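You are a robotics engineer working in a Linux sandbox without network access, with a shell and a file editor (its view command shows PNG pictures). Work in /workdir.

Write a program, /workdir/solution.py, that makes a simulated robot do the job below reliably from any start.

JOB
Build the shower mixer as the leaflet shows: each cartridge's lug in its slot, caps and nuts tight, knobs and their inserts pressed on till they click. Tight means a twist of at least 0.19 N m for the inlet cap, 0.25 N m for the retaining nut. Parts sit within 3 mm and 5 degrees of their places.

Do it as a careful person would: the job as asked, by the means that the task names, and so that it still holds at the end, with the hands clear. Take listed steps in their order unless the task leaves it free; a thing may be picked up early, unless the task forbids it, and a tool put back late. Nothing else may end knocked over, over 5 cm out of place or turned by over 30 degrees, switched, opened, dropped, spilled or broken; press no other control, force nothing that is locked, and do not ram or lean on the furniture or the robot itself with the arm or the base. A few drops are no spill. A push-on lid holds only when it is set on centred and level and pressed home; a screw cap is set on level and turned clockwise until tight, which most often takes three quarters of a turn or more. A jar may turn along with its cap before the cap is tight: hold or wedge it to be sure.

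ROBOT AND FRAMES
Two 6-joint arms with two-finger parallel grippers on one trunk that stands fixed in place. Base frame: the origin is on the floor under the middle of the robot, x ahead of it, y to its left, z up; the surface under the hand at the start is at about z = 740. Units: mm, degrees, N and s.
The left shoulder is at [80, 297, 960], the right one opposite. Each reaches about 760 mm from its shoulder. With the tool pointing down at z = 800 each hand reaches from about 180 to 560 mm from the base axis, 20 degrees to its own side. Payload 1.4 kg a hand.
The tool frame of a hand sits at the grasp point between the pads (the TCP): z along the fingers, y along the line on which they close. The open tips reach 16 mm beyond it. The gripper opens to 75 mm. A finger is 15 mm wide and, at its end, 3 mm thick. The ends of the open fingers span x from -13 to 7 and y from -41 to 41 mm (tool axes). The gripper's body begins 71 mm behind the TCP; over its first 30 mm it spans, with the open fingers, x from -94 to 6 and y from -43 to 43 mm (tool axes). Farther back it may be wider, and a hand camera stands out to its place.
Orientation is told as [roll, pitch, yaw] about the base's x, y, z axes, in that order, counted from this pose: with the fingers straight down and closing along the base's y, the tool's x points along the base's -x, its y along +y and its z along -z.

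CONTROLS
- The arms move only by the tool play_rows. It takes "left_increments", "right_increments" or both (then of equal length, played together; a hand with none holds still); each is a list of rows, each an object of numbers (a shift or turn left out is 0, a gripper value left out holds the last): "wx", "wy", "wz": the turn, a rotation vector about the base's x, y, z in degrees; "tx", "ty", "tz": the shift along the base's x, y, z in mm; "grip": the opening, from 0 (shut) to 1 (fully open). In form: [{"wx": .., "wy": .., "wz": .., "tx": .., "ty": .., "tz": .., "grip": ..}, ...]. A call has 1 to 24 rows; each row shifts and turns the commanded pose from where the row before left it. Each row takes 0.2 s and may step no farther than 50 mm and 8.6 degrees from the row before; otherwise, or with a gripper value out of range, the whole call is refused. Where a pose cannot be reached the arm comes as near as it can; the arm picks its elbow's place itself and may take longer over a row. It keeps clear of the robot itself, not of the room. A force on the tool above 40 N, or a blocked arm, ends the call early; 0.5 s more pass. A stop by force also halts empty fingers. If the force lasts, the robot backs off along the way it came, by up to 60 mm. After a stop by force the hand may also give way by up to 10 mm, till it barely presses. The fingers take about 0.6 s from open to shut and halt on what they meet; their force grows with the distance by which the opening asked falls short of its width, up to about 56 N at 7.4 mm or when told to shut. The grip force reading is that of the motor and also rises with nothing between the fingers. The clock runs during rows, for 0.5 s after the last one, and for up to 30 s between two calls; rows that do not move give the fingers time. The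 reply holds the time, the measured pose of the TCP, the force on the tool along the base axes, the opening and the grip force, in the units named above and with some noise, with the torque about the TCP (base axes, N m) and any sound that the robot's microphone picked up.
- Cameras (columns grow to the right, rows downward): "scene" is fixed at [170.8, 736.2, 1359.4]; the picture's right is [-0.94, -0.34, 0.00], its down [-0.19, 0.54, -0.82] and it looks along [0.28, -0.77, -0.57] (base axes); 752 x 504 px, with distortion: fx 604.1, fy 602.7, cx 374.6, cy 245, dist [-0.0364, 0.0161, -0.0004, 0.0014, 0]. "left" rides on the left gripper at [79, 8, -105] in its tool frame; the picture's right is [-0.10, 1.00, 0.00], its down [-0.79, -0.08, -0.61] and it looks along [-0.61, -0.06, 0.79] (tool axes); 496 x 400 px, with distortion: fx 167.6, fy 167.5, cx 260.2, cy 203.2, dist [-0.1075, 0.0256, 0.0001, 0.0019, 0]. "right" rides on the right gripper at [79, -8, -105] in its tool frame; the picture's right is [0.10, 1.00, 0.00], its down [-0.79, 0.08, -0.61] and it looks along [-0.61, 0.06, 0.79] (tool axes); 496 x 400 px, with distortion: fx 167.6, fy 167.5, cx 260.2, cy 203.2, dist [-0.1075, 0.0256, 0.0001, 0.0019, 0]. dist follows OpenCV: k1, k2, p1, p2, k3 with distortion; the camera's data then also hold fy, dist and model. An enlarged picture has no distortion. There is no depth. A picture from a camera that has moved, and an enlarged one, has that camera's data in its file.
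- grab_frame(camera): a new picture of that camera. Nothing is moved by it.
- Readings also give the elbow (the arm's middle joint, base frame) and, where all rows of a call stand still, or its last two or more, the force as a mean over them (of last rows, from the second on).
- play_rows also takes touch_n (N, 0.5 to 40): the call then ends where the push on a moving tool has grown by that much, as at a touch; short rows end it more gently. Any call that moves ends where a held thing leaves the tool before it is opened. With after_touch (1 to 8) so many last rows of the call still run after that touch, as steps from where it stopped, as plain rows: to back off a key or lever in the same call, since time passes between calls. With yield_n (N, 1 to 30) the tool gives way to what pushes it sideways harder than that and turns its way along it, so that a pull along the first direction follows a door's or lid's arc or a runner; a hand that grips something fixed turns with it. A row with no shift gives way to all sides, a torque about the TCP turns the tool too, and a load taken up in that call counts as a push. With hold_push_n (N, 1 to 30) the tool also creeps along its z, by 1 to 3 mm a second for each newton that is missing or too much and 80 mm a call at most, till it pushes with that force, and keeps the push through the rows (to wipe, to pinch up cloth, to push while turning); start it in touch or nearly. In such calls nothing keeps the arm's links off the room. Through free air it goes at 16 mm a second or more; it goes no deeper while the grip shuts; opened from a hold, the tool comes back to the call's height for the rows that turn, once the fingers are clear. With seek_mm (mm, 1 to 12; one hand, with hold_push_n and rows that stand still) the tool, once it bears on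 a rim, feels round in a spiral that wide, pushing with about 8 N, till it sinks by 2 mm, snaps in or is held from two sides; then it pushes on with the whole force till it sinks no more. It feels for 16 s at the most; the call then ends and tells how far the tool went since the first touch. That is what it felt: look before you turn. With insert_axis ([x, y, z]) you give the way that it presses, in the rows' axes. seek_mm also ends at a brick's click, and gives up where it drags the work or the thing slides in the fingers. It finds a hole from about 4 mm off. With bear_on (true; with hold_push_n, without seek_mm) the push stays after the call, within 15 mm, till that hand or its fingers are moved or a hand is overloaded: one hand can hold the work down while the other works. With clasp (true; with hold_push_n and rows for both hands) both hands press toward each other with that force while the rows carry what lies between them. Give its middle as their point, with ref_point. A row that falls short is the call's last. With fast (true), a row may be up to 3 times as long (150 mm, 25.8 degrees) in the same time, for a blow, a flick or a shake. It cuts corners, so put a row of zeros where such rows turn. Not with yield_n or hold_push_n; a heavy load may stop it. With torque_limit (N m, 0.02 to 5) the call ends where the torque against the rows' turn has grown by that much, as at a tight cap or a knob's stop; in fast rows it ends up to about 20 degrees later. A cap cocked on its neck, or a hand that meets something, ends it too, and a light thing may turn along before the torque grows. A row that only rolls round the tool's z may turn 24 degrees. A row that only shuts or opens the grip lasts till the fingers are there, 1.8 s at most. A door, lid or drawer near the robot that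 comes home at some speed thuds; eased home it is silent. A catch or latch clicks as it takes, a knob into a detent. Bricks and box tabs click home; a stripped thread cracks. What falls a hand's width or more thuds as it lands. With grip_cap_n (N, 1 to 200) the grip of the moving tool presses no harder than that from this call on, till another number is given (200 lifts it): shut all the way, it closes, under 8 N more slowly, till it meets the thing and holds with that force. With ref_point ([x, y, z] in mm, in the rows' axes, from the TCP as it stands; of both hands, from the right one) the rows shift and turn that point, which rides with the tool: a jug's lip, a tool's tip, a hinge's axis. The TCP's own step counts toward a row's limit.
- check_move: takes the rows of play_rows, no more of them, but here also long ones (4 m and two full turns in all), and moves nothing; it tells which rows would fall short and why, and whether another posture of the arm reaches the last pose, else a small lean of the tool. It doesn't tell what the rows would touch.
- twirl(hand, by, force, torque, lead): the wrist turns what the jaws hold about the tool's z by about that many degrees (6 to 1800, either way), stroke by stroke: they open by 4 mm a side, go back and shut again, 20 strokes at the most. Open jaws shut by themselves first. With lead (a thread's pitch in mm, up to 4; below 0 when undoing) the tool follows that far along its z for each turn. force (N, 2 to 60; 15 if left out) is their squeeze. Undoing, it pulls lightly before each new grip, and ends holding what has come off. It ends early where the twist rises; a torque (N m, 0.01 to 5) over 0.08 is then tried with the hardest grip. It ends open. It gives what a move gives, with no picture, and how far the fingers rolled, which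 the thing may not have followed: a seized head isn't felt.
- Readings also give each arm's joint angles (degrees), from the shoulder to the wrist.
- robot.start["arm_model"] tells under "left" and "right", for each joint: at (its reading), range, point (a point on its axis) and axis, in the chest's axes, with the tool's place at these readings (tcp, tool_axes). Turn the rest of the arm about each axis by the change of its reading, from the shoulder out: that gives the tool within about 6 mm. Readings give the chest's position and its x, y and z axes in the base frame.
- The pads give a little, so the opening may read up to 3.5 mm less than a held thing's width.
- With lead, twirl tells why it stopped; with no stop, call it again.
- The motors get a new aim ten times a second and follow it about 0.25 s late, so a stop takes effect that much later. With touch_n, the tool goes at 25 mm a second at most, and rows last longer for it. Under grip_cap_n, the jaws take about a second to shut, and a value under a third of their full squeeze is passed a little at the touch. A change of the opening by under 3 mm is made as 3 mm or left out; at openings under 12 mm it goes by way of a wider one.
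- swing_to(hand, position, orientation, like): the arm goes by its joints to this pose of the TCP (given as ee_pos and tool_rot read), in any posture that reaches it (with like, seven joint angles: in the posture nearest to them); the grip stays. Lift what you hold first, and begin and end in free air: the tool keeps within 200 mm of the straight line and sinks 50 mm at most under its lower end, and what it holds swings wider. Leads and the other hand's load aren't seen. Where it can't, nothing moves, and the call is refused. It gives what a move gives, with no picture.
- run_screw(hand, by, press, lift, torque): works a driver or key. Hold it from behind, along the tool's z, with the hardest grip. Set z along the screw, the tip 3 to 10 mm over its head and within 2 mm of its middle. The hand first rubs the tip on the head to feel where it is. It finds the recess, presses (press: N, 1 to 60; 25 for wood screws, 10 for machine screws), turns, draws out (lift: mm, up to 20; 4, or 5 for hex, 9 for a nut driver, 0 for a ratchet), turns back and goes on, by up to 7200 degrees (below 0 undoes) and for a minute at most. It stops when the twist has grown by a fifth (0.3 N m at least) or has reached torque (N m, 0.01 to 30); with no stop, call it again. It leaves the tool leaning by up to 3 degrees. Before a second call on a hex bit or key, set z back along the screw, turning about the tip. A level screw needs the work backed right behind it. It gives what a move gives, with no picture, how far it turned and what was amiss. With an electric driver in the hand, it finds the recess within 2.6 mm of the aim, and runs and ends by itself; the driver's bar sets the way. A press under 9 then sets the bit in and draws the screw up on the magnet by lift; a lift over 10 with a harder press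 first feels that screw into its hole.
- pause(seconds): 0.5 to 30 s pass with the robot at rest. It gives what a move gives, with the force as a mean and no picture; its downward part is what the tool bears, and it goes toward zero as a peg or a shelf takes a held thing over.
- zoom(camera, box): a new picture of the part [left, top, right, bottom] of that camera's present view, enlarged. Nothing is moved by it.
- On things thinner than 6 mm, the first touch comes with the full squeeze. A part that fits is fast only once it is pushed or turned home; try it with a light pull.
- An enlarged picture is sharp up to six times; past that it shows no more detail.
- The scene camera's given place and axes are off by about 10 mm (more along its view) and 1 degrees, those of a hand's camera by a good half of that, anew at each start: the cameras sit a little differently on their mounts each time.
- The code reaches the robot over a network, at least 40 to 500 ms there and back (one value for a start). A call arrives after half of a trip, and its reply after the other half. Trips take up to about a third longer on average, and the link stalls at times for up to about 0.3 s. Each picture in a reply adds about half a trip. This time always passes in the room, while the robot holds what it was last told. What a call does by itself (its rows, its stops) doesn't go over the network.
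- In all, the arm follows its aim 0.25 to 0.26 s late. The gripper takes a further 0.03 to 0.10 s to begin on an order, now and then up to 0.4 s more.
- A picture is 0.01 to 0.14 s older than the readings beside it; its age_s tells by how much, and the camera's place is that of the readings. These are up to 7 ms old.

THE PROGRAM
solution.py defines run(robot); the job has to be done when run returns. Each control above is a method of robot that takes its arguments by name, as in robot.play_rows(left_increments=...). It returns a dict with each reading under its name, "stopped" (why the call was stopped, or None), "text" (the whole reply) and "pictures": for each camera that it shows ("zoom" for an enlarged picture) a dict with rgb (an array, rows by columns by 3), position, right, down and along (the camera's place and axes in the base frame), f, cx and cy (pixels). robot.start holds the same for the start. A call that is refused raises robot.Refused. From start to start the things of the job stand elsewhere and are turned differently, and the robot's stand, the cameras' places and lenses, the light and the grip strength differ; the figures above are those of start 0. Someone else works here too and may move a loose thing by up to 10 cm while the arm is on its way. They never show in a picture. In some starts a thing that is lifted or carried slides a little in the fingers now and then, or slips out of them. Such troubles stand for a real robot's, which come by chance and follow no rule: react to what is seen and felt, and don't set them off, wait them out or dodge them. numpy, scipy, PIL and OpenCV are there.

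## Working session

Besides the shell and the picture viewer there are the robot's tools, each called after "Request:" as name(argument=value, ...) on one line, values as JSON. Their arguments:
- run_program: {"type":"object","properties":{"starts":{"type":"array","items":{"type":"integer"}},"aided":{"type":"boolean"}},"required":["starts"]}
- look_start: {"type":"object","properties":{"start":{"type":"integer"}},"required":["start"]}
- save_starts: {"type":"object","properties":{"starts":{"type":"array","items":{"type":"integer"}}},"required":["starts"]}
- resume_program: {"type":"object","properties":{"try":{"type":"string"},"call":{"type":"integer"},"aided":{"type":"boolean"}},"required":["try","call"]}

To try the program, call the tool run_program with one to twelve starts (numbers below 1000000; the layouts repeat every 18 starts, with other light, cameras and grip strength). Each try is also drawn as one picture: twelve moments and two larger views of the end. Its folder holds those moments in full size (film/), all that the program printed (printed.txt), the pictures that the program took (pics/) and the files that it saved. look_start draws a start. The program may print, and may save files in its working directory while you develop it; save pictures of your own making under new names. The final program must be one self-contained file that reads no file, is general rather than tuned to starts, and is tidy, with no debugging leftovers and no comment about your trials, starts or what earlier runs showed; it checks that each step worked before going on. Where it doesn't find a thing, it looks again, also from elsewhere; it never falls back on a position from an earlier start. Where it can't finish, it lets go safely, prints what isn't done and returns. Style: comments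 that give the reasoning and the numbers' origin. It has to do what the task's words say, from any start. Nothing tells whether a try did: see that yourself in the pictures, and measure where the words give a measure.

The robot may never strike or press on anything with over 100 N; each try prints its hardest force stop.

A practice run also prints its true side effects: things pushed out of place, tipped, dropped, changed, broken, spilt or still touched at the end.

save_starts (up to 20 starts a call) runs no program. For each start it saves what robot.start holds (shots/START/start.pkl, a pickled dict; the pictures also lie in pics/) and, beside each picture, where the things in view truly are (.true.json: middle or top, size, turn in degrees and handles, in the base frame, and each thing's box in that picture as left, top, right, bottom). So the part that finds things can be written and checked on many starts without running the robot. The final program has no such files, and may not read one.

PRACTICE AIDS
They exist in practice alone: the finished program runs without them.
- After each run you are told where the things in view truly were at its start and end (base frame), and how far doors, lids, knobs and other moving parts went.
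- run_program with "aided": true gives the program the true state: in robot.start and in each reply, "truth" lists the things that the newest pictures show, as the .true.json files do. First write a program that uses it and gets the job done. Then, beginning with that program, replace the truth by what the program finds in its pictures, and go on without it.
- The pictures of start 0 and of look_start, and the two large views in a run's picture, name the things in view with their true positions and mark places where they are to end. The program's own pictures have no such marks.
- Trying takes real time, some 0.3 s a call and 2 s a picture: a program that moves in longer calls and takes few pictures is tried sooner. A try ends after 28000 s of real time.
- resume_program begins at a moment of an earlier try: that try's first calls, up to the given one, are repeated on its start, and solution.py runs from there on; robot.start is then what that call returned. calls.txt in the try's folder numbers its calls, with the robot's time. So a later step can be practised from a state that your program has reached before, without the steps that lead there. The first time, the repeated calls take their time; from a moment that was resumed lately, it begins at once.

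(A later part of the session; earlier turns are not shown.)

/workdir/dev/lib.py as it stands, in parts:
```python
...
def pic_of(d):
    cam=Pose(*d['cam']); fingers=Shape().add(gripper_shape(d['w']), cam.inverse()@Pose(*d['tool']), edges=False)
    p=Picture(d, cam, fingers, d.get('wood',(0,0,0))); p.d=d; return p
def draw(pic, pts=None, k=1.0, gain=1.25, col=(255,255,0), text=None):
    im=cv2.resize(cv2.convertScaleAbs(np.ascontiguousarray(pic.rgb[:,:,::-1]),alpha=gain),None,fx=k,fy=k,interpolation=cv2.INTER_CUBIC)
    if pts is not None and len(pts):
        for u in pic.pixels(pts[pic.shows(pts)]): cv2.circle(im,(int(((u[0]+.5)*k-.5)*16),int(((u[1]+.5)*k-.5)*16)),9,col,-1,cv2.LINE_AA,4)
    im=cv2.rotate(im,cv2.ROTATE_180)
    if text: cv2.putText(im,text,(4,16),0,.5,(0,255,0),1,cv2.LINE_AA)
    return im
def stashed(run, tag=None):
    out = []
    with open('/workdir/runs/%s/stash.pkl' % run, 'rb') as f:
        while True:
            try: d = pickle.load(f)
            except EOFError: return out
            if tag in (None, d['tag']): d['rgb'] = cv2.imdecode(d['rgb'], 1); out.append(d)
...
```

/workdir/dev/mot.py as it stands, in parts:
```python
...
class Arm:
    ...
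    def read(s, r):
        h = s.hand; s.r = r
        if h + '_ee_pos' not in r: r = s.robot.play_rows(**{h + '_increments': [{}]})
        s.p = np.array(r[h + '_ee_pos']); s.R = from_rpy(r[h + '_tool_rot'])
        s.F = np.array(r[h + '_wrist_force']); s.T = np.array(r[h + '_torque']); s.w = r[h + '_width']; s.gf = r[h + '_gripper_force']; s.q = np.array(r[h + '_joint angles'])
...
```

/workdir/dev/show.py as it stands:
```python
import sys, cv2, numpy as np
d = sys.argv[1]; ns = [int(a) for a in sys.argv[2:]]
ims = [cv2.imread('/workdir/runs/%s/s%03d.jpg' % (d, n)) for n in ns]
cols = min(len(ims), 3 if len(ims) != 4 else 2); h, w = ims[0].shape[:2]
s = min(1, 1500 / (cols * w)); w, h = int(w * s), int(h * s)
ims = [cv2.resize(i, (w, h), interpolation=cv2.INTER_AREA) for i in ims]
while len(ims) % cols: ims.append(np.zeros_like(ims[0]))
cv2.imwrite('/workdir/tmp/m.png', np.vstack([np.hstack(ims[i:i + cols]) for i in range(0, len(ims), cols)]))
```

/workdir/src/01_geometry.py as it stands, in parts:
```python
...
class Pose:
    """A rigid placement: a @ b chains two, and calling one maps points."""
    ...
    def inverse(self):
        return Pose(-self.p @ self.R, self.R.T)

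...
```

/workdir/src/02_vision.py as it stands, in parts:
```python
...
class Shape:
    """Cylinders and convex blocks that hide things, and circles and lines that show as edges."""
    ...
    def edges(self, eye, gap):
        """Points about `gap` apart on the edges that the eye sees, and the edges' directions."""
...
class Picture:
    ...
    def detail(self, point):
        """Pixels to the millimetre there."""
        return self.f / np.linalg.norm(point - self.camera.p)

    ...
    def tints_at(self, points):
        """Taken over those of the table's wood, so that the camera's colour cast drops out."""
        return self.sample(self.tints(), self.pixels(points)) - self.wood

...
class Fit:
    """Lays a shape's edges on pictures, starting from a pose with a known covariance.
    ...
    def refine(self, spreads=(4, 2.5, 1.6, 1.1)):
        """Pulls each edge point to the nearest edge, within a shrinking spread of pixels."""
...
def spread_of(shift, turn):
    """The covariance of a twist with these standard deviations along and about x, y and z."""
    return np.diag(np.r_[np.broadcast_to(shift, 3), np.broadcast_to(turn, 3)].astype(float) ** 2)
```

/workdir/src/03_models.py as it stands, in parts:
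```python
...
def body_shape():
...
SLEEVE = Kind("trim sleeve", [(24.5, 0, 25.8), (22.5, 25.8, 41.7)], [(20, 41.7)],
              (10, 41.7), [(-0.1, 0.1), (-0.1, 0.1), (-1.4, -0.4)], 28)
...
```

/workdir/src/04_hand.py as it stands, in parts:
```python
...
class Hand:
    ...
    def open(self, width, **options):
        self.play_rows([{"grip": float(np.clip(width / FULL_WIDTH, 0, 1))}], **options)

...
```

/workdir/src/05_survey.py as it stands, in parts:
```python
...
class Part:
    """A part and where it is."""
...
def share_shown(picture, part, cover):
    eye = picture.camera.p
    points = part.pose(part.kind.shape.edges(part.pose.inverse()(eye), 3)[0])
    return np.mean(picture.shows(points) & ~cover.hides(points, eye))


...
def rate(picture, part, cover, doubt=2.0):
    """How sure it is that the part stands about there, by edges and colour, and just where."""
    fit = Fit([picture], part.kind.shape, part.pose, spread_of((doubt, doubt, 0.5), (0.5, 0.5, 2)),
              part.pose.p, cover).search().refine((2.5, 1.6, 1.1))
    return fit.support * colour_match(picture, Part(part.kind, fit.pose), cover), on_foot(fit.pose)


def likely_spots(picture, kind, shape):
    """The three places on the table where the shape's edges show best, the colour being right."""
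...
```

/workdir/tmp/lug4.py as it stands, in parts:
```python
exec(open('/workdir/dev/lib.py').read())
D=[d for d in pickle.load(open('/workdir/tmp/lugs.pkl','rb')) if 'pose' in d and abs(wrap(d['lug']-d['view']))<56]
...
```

```bash
cd /workdir; f() { echo "## $1 $2"; awk -v a=$2 '/^=== STEP/{s=$3} s==a' runs/054_start$1/log.txt | tr -d ',' | grep -v "steered\|swept\|stroke\|STOP\|^ fix\|hover\|^ SET\|^ WIG\|^ down" | sed 's/; the commanded.*//' | cut -c1-150 | head -$3; }; f 2 9 22; f 2 10 28; f 2 17 24; awk '/^=== STEP/{s=$3} s==16' runs/054_start2/log.txt | tr -d ',' | grep -A14 "heard: thud" | cut -c1-150; grep "^found" runs/054_start1/log.txt | cut -c1-100,650-900 | head -5
```

```text
## 2 9
=== STEP 9 retaining nut call 1471 time 2602.9 cpu 151.87
PICK retaining nut [-214.53 -35.17 -0.0] right 35 40.88 25.93 0.9
 see retaining nut 0.68 [-0.98 3.67 0.49 -0.11 0.08 0.02]
    [s186]
 see retaining nut 0.68 [-1.54 -0.21 -0.06 -0.24 0.31 0.04]
    [s187]
 shut 37.4 51.5
   TEXT 1488 stopped in row 5 (right hand): the held thing left the tool
TROUBLE the retaining nut has slipped out of the fingers T 
 inspect 0.0 [-0.19 0.12 -0.68] 2.46 T 
    [s188]
 inspect 0.0 [0.05 0.14 -0.4] 0.34 T 
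    [s189]
found [('retaining nut' 0.7 [-214.0 -30.0])] missing []
PICK retaining nut [-213.84 -30.2 0.0] right 35 41.39 25.93 0.9
 see retaining nut 0.67 [-1.56 -1.38 0.39 -0.2 0.38 -0.35]
    [s190]
 see retaining nut 0.65 [0.18 -1.67 0.18 -0.29 0.41 -0.08]
    [s191]
 shut 36.8 52.4
 hold 0.63 0.66 [-0.43 0.02 0.71 0.01 0.09 -0.01] 36.8
 hold 0.71 0.72 [-0.28 0.06 0.52 -0.0 0.04 0.0] 36.8
## 2 10
=== STEP 10 temperature stop ring call 1624 time 2917.0 cpu 163.07
PICK temperature stop ring [-192.26 300.94 0.0] left 35 20.33 -18.35 0.78
 see temperature stop ring 0.59 [2.28 1.81 0.12 0.53 -0.27 -3.96]
    [s199]
 see temperature stop ring 0.6 [-1.84 0.79 -0.28 0.15 -0.02 0.05]
    [s200]
 shut 22.6 52.0
 hold 0.59 0.59 [-0.06 0.01 1.94 0.0 -0.01 -0.0] 22.6
   TEXT 1640 heard: thud stopped in row 9 (left hand): the held thing left the tool
TROUBLE the left arm was stopped on its way T 
 inspect 0.02 [-1.34 -0.01 -5.93] 8.74 T 
    [s201]
 inspect 0.06 [-2.08 -0.76 -6.6] 10.38 T 
    [s202]
found [('temperature stop ring' 0.74 [-149.0 286.0])] missing []
PICK temperature stop ring [-149.35 285.59 0.0] left 35 15.38 -18.35 0.78
 see temperature stop ring 0.63 [-3.24 0.88 0.33 0.37 -0.41 -2.37]
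    [s203]
 see temperature stop ring 0.64 [-0.31 -0.16 -0.68 0.22 -0.17 -0.01]
    [s204]
 shut 22.6 51.7
 hold 0.63 0.63 [0.47 0.13 0.92 -0.0 -0.0 0.0] 22.6
 hold 0.69 0.69 [-0.05 -0.04 0.19 0.01 0.01 -0.0] 22.6
    [s205]
 host 0.56 [-0.18 -0.01 -0.13 0.29 0.6 0.0] [1.1 35.18 112.18]
 hold 0.69 0.7 [-0.21 0.05 0.31 -0.0 -0.0 0.0] 22.6
    [s206]
 lowered [0.15 35.87 76.34] [-0.6 0.2 1.9]
## 2 17
=== STEP 17 blue knob insert call 2363 time 4172.3 cpu 235.82
found [] missing ['blue knob insert']
found [('blue knob insert' 0.54 [-245.0 -74.0])] missing []
PICK blue knob insert [-245.04 -74.05 -0.0] right 35 39.2 25.93 2.33
 see blue knob insert 0.44 [-0.27 1.29 -4.92 -0.47 0.11 0.52]
    [s284]
 see blue knob insert 0.42 [-1.27 -1.62 -2.09 -0.09 0.1 -0.02]
    [s285]
MOVED
found [('blue knob insert' 0.53 [-245.0 -74.0])] missing []
PICK blue knob insert [-245.06 -73.87 -0.0] right 35 39.23 25.93 2.33
 see blue knob insert 0.44 [0.21 0.97 -4.12 -0.28 0.28 -0.03]
    [s286]
 see blue knob insert 0.42 [-0.88 -1.03 -2.19 -0.11 0.0 -0.01]
    [s287]
MOVED
found [('blue knob insert' 0.53 [-245.0 -74.0])] missing []
PICK blue knob insert [-245.12 -73.84 -0.0] right 35 39.24 25.93 2.32
 see blue knob insert 0.43 [0.07 1.09 -3.81 -0.15 0.31 0.08]
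    [s288]
 see blue knob insert 0.42 [-1.11 -0.44 -2.07 -0.1 -0.05 0.03]
    [s289]
MOVED
found [('blue knob insert' 0.53 [-245.0 -74.0])] missing []
   TEXT 2345 heard: thud stopped in row 24 (right hand): the held thing left the tool; the commanded pose is now the measured one
  STOP right stopped in row 24 (right hand): the held thing left the tool; the commanded pose is now the measured one [0.1 -0.3 0.2] [-0.01 0.01 -0.05
TROUBLE the right arm was stopped on its way T 
 fix right 0.58 1359 [0.38 -2.64 0.26 -0.05 0.45 -0.26]
 inspect 0.0 [-1.99 3.1 1.93] 2.95 T 
    [s280]
 fix left 0.56 974 [-0.55 0.41 0.91 0.03 0.76 -0.1]
 inspect 0.0 [-0.16 2.9 5.59] 12.15 T 
    [s281]
TROUBLE no hand can get at the red knob insert T 
 fix left 0.6 1239 [0.86 1.54 0.62 0.12 0.12 0.28]
 inspect 0.0 [0.56 1.87 5.56] 1.49 T 
    [s282]
 fix left 0.57 996 [-1.64 -0.36 1.44 -0.24 0.78 -0.34]
 inspect 0.0 [0.74 0.28 5.56] 4.91 T 
found [('face plate', 0.64, [-104.0, 13.0]), ('thermostatic cartridge', 0.7, [99.0, 304.0]), ('diver', 0.67, [-226.0, 75.0]), ('red knob insert', 0.59, [-163.0, 123.0])] missing ['trim sleeve']
found [] missing ['trim sleeve']
found [] missing ['trim sleeve']
found [] missing ['trim sleeve']
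found [] missing ['trim sleeve']
```

```bash
cd /workdir; cat src/05_survey.py
```

```text
# ---------------------------------------------------------------------------------------------
# Finding the body and the loose parts.
# ---------------------------------------------------------------------------------------------

def guess_body(picture):
    """The body's rough pose: a row of brass on a bare board, a red cap and a blue cap before it."""
    tints = picture.tints() - np.median(picture.tints(), axis=(0, 1))
    brass = np.clip(tints[..., 1] / 0.5, 0, 1)
    red = np.clip((tints[..., 0] - np.maximum(tints[..., 1], 0)) / 0.5, 0, 1)
    blue = np.clip(-tints[..., 0] / 0.5, 0, 1)
    brass, red, blue = (cv2.GaussianBlur(m, (0, 0), picture.f / 150) for m in (brass, red, blue))
    signs = [(brass, 1, [(0, y, 40) for y in np.linspace(-INLET_Y, INLET_Y, 11)]),
             (brass, -1, [(-40, y, 15) for y in (-60, 0, 60)] + [(0, -128, 15), (0, 128, 15)]),
             (red, 0.7, [PIPE_CAP]), (blue, 0.7, [PIPE_CAP * (1, -1, 1)])]
    grid = np.mgrid[400:700:4, -300:300:4, 0:1].reshape(3, -1).T
    best = (-np.inf, None)
    # The readings are still uncorrected here, so the height is in doubt too.
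    for yaw, height in itertools.product(range(-24, 25, 4), (-30, 0, 30)):
        pose = Pose(height * EZ, rot(yaw * EZ))
        score = sum(weight * picture.sample(image, picture.pixels(pose(points)[:, None] + grid)).mean(0)
                    for image, weight, points in signs)
        if score.max() > best[0]:
            best = (score.max(), pose.shifted(grid[score.argmax()]))
    score, pose = best
    ray = pose(30 * EZ) - picture.camera.p
    return score, pose.shifted(-ray * pose.p[2] / ray[2])


def find_body(hand):
    """Makes the body's frame the hand's frame. Tells whether the body was found."""
    picture = hand.look(corners_of((460, -240, 30), (620, 200, 30)))
    score, pose = guess_body(picture)
    if score < 0.7:
        return False
    hand.stand = pose.inverse() @ hand.stand
    body = body_shape()
    for tries in (5, 1):
        picture = hand.look(WHOLE_BODY)
        fit = hand.sight(picture, body, Pose(), 35 * EZ, tries=tries)
        hand.learn(fit)
    log('body', score, pose.p, fit.support)  #D
    return fit.support > 0.4


class Part:
    """A part and where it is."""

    def __init__(self, kind, pose):
        self.kind, self.pose = kind, pose

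    def box(self, margin=0.0):
        """The corners of a box round it, to aim a picture at."""
        half = np.array([30, 116] if self.kind is PLATE else [self.kind.radius] * 2) + margin
        return self.pose(corners_of(np.r_[-half, 0], np.r_[half, self.kind.height]))


def shape_of(parts, edges=True):
    shape = Shape()
    for part in parts:
        shape.add(part.kind.shape, part.pose, edges)
    return shape


def on_foot(pose):
    """The pose, set exactly upright on the table."""
    return upright(pose.p * (1, 1, 0), yaw_of(pose))


SURE = 0.42     # a part's own edges rate 0.5 to 0.8; knots, shadows and other parts mostly less


def share_shown(picture, part, cover):
    eye = picture.camera.p
    points = part.pose(part.kind.shape.edges(part.pose.inverse()(eye), 3)[0])
    return np.mean(picture.shows(points) & ~cover.hides(points, eye))


def in_view(picture, part, cover):
    """Whether enough of the part shows, and finely enough, to judge it."""
    return (share_shown(picture, part, cover) > (0.45 if part.kind is PLATE else 0.7)
            and picture.detail(part.pose.p) > 1.0)


def colour_match(picture, part, cover):
    eye, kind = picture.camera.p, part.kind
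    points = part.pose(kind.patch[~kind.shape.hides(kind.patch, part.pose.inverse()(eye))])
    points = points[picture.shows(points) & ~cover.hides(points, eye)]
    if kind is PLATE or len(points) == 0:
        return float(kind is PLATE)
    return kind.likeness(np.median(picture.tints_at(points), axis=0))


def rate(picture, part, cover, doubt=2.0):
    """How sure it is that the part stands about there, by edges and colour, and just where."""
    fit = Fit([picture], part.kind.shape, part.pose, spread_of((doubt, doubt, 0.5), (0.5, 0.5, 2)),
              part.pose.p, cover).search().refine((2.5, 1.6, 1.1))
    return fit.support * colour_match(picture, Part(part.kind, fit.pose), cover), on_foot(fit.pose)


def likely_spots(picture, kind, shape):
    """The three places on the table where the shape's edges show best, the colour being right."""
    cell, eye, found = 30, picture.camera.p, []
    centres = np.mgrid[-270:190:cell, -330:331:cell, 0:1].reshape(3, -1).T.astype(float)
    shifts = np.mgrid[-cell / 2:cell / 2:1.5, -cell / 2:cell / 2:1.5, 0:1].reshape(3, -1).T
    for centre in centres[picture.shows(centres + kind.height / 2 * EZ, -30)]:
        spots = centre + shifts
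        patches = spots + kind.patch[np.argmax(kind.patch @ (eye - centre))]
        fits = on_table(spots, 6) & (kind.likeness(picture.tints_at(patches)) > 0.3)
        if fits.any() and picture.detail(centre) > 1.0:
            points, tangents = shape.edges(eye - centre, 4)
            scores = picture.place_scores(points + centre, tangents, shifts[fits])
            found.append((scores.max(), spots[fits][scores.argmax()]))
    spots = []
    for score, spot in sorted(found, key=lambda entry: -entry[0]):
        if score > 0.25 and all(np.linalg.norm(spot - other) > 12 for other in spots):
            spots.append(spot)
    return spots[:3]


def likely_poses(picture, kind):
    if kind is not PLATE:
        return [Pose(spot) for spot in likely_spots(picture, kind, kind.shape)]
    # Find one of the plate's holes, then turn the plate about it till the rest fits too.
    hole = Shape()
    hole.circles.append((PLATE.height * EZ, EZ, PLATE.shape.circles[0][2]))
    points, tangents = PLATE.shape.edges(1e4 * EZ, 6)
    best = []
    for spot in likely_spots(picture, PLATE, hole)[:2]:
        poses = [upright(spot, yaw) @ Pose(SEAT_Y * EY) for yaw in np.arange(0, 360, 1.5)]
        scores = [picture.place_scores(pose(points), tangents @ pose.R.T, np.zeros((1, 3)))[0]
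                  for pose in poses]
        best.append(poses[int(np.argmax(scores))])
    return best


def identify(pictures, wanted, known, cover):
    """Finds parts of the kinds wanted standing on the table, beside those that are known.

    A template also fits pieces of other things, but seldom from two sides. So each candidate is
    rated in all pictures that show it, and of two rivals the one that explains more edges wins.
    """
    rated = []
    for picture, kind in itertools.product(pictures, dict.fromkeys(wanted)):
        for pose in likely_poses(picture, kind):
            part = Part(kind, pose)
            if (any(other.kind is kind and np.linalg.norm(other.pose.p - pose.p) < 5
                    for _, other, _ in rated) or not in_view(picture, part, cover)):
                continue
            sure, part.pose = rate(picture, part, cover)
            if sure > SURE:
                views = [(view.detail(pose.p) ** 2, rate(view, part, cover, 3)[0])
                         for view in pictures if view is not picture and in_view(view, part, cover)]
                weights, rates = zip((picture.detail(pose.p) ** 2, sure), *views)
                sure = np.average(rates, weights=weights)
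                length = len(kind.shape.edges(picture.camera.p - pose.p, 2)[0])
                rated.append(((sure - SURE + 0.08) * np.sqrt(length), part, picture.camera.p))
                part.sure = sure  #D
    chosen, wanted = [], list(wanted)
    for evidence, part, eye in sorted(rated, key=lambda entry: -entry[0]):
        others = shape_of(known + chosen)
        room = 10 if part.kind is PLATE else part.kind.radius - 3
        if (evidence > 0 and part.kind in wanted and others.distance(part.pose([4 * EZ]))[0] > room
                and not others.hides(part.pose([part.kind.patch.mean(0)]), eye)[0]):
            chosen.append(part)
            wanted.remove(part.kind)
    return chosen
```

```bash
cd /workdir; grep -B4 -A1 "^ SET inlet filter" runs/054_start2/log.txt | grep "\[s" | tr '\n' ' '; awk '/^=== STEP/{s=$3} s==3' runs/054_start2/log.txt | grep -A1 "^ see" | grep "\[s" | tr '\n' ' '; echo; grep "^found" runs/054_start2/log.txt | head -1 | cut -c1-900; python3 dev/show.py 054_start2 284 285 10 11 19 20
```

```text
    [s15]     [s16]     [s17]     [s18]     [s19] 
found [('face plate', 0.65, [-117.0, 14.0]), ('thermostatic cartridge', 0.71, [-178.0, 179.0]), ('diverter cartridge', 0.69, [67.0, -115.0]), ('trim sleeve', 0.66, [-98.0, 232.0]), ('retaining nut', 0.75, [10.0, 194.0]), ('trim sleeve', 0.6, [33.0, -203.0]), ('check valve', 0.79, [-223.0, 131.0]), ('inlet cap', 0.74, [68.0, 48.0]), ('retaining nut', 0.66, [-219.0, -247.0]), ('flow knob', 0.66, [-126.0, -249.0]), ('temperature knob', 0.59, [-239.0, 216.0]), ('temperature stop ring', 0.74, [-192.0, 301.0]), ('blue knob insert', 0.66, [-241.0, -313.0]), ('inlet cap', 0.66, [-204.0, -137.0]), ('check valve', 0.66, [-188.0, -88.0]), ('red knob insert', 0.6, [-180.0, 238.0]), ('inlet filter', 0.6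, [-53.0, -167.0]), ('inlet filter', 0.58, [-51.0, -281.0])] missing []
```

View /workdir/tmp/m.png

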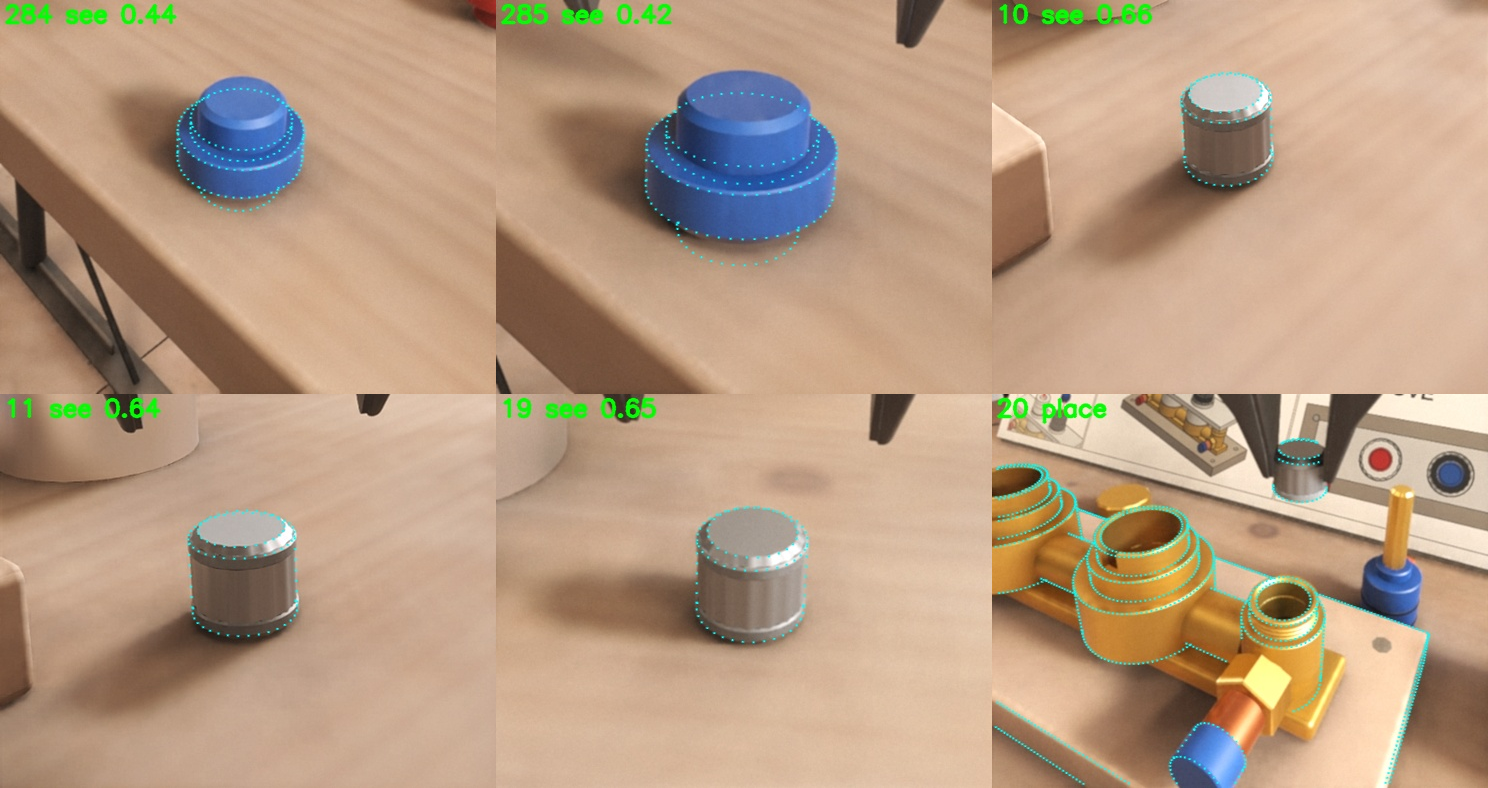

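```bash
cd /workdir; for d in runs/0[3-5]*; do n=$(grep -c "^ shut" $d/log.txt 2>/dev/null); s=$(grep -c "TEXT.*left the tool" $d/log.txt 2>/dev/null); sl=$(awk '/^ hold/{ if ($3>$2+0.04) c++} END{print c+0}' $d/log.txt 2>/dev/null); m=$(grep -c "^MOVED" $d/log.txt 2>/dev/null); [ "$n" -gt 0 ] 2>/dev/null && echo -n "$(basename $d | sed 's/_start/s/') p$n slip$s slid$sl mv$m | "; done; echo; awk '/^=== STEP/{s=$3} s==16' runs/054_start2/log.txt | tr -d ',' | grep "^SHIFT\|^PICK\|TROUBLE\|TEXT\|found\|gone\|anew" | cut -c1-150; grep -n "^SHIFT\|gone?\|anew" runs/054_start*/log.txt | cut -c6-140
```

```text
030s0 p1 slip0 slid0 mv0 | 034s0 p2 slip0 slid0 mv32 | 034s1 p1 slip0 slid0 mv28 | 039s0 p3 slip0 slid0 mv0 | 039s1 p3 slip0 slid0 mv1 | 039s2 p3 slip0 slid2 mv0 | 040s0 p14 slip1 slid2 mv0 | 040s1 p22 slip0 slid2 mv11 | 040s2 p14 slip0 slid1 mv0 | 044s0 p3 slip0 slid2 mv0 | 044s1 p3 slip0 slid0 mv0 | 044s2 p3 slip0 slid0 mv0 | 045s0 p8 slip2 slid4 mv0 | 045s1 p5 slip0 slid6 mv0 | 045s2 p4 slip0 slid6 mv0 | 046s0 p2 slip0 slid0 mv1 | 046s3 p3 slip0 slid0 mv0 | 046s4 p2 slip0 slid0 mv0 | 046s5 p3 slip0 slid0 mv0 | 047s2 p2 slip1 slid1 mv0 | 047s3 p2 slip0 slid3 mv0 | 047s5 p2 slip0 slid1 mv1 | 051s2 p2 slip0 slid3 mv0 | 051s3 p2 slip0 slid1 mv0 | 051s5 p2 slip0 slid1 mv1 | 052s0 p2 slip0 slid0 mv0 | 053s2 p2 slip0 slid0 mv0 | 054s0 p19 slip0 slid3 mv0 | 054s1 p20 slip0 slid0 mv1 | 054s2 p26 slip5 slid3 mv17 | 054s3 p18 slip0 slid0 mv0 | 054s4 p18 slip0 slid1 mv1 | 054s5 p20 slip0 slid2 mv1 | 
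PICK red knob insert [-177.48 241.15 0.0] left 35 8.68 13.65 6.1
TROUBLE the red knob insert would not go into its place T [567 72 134.0]/159.0/2
PICK red knob insert [-124.3 -4.41 -0.0] right 44 36.42 42.45 7.1
TROUBLE the red knob insert would not go into its place T [571 68 131.0]/121.0/4
SHIFT blue knob insert right 30 -8.0 35.03 0.24 [-120.0 -15.0 0.0]
   TEXT 2345 heard: thud stopped in row 24 (right hand): the held thing left the tool; the commanded pose is now the measured one
TROUBLE the right arm was stopped on its way T 
TROUBLE no hand can get at the red knob insert T 
054_start0/log.txt:251:SHIFT diverter cartridge left 40 -31.07 -50.83 1.68 [-210.0, -30.0, 0.0]
054_start2/log.txt:284:SHIFT diverter cartridge right 40 16.14 37.82 1.72 [-195.0, -45.0, 0.0]
054_start2/log.txt:1681:SHIFT blue knob insert right 30 -8.0 35.03 0.24 [-120.0, -15.0, 0.0]
054_start4/log.txt:655:  gone? flow knob 0.0 [-84.3, -219.71, -0.0]
054_start5/log.txt:60:SHIFT check valve left 30 -20.05 -43.35 0.96 [-150.0, 90.0, 0.0]
054_start5/log.txt:291:SHIFT retaining nut left 35 -69.73 -40.24 4.27 [-165.0, 135.0, 0.0]
```

```bash
cd /workdir; cat > tmp/sv.py <<'E'
exec(open('/workdir/dev/lib.py').read())
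D=stashed('054_start1','scan')[:14]; ims=[]
part=Part(SLEEVE,Pose((-194.5,266.5,0)))
for d in D:
    p=pic_of(d)
    if share_shown(p,part,Shape())>0.2:
        s,pose=rate(p,part,body_shape(),5); fit=Fit([p],SLEEVE.shape,pose,spread_of(.5,.5),pose.p).refine()
        pts=pose(SLEEVE.patch); 
        print(d['side'],share_shown(p,part,Shape()),p.detail(part.pose.p),s,pose.p,fit.support,np.median(p.tints_at(pts),axis=0),[x for x in likely_spots(p,SLEEVE,SLEEVE.shape)])
        ims.append(draw(p,pose(SLEEVE.shape.edges(pose.inverse()(p.camera.p),3)[0]),1.4))
cv2.imwrite('/workdir/tmp/m.png',np.hstack(ims))
E
python3 tmp/sv.py
```

```text
left 1.0 0.9102817980061988 0.6917244445905777 [-199.75  264.83    0.  ] 0.6926165653793596 [ 0.1   0.04 -0.72] []
left 0.42487046632124353 1.9872592798926936 0.7337533029454402 [-198.24  265.      0.  ] 0.7336020857539949 [ 0.02 -0.01 -0.66] [array([-67.5, 259.5,   0. ])]
```

View /workdir/tmp/m.png

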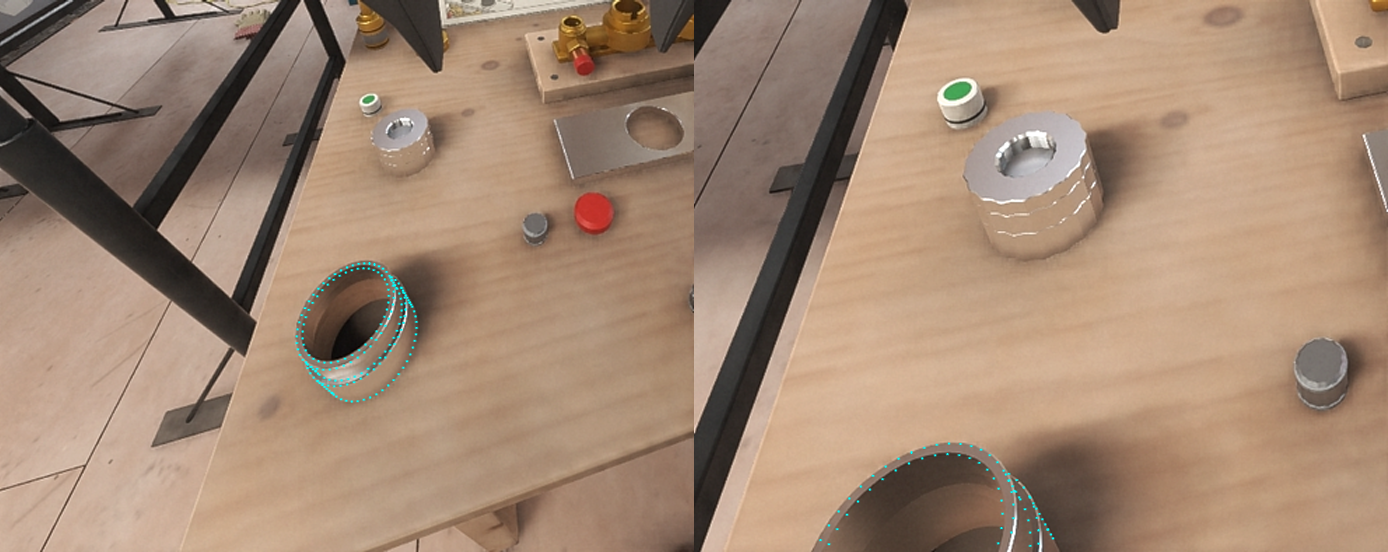

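```bash
cd /workdir; for r in 0 1 2 3 4 5; do awk -v r=$r '/^=== STEP/{s=$3} /TEXT/&&!/snap|left the tool/{print r, s, $0} /UNSTEERED/{print r,s,$0}' runs/054_start$r/log.txt; done | sed 's/approached as far as the arm can//' | cut -c1-200 | awk '{k=$1" "$2" "$3" "$12$13$14; if(!(k in seen)){seen[k]=1; print}}' | head -30; for r in 0 1 2 3 4 5; do awk '/^=== STEP/{s=$3} /stroke.*stopped/{printf "%s:%d/%d ", s, $2, $3}' runs/054_start$r/log.txt; echo; done; grep -h "^ fix" runs/054_start*/log.txt | awk '{print int($3*20)/20}' | sort -n | uniq -c | tr '\n' ' '
```

```text
0 6    TEXT 613 left hand out of reach, : row 1 (row 1: the arm can't take that pose from this posture; short by 0.0 mm and 3.0 degrees)
1 1    TEXT 201 right hand out of reach, : row 2 (row 2: the arm would meet the robot's body; short by 5.0 mm and 0.0 degrees)
1 2    UNSTEERED [2.35, 4.17, 3.17] 1.78
1 8    UNSTEERED [-1.59, -0.96, -2.3] 1.16
1 13    UNSTEERED [-4.45, -1.45, -5.92] 1.04
4:32/1036 4:16/1053 5:52/1047 5:10/1057 8:48/1053 8:2/1055 9:49/1056 9:2/1058 
4:52/1049 4:4/1053 5:45/1045 5:10/1055 8:53/1056 8:2/1058 9:52/1054 9:1/1055 
4:43/1040 4:26/1066 5:9/1044 5:17/1072 9:78/1062 9:2/1065 
4:46/1040 4:13/1053 5:50/1047 5:3/1051 8:63/1057 8:6/1064 9:62/1050 9:12/1063 
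4:41/1037 4:18/1056 5:45/1047 5:23/1071 8:59/1055 8:0/1055 9:50/1141 9:6/1148 9:0/0 9:8/28 
4:37/1041 4:16/1058 5:55/1049 5:7/1057 8:62/1062 8:2/1065 9:55/1051 9:9/1061 
     16 0.5      99 0.55     544 0.6     566 0.65      48 0.7 
```

```bash
cd /workdir && ls && wc -l src/*.py
```

```text
__pycache__
dev
old
pics
runs
shots
solution.py
src
start0
tmp
   136 src/01_geometry.py
   332 src/02_vision.py
   136 src/03_models.py
   381 src/04_hand.py
   168 src/05_survey.py
   294 src/06_bench.py
   419 src/07_skills.py
   175 src/08_job.py
  2041 total
```

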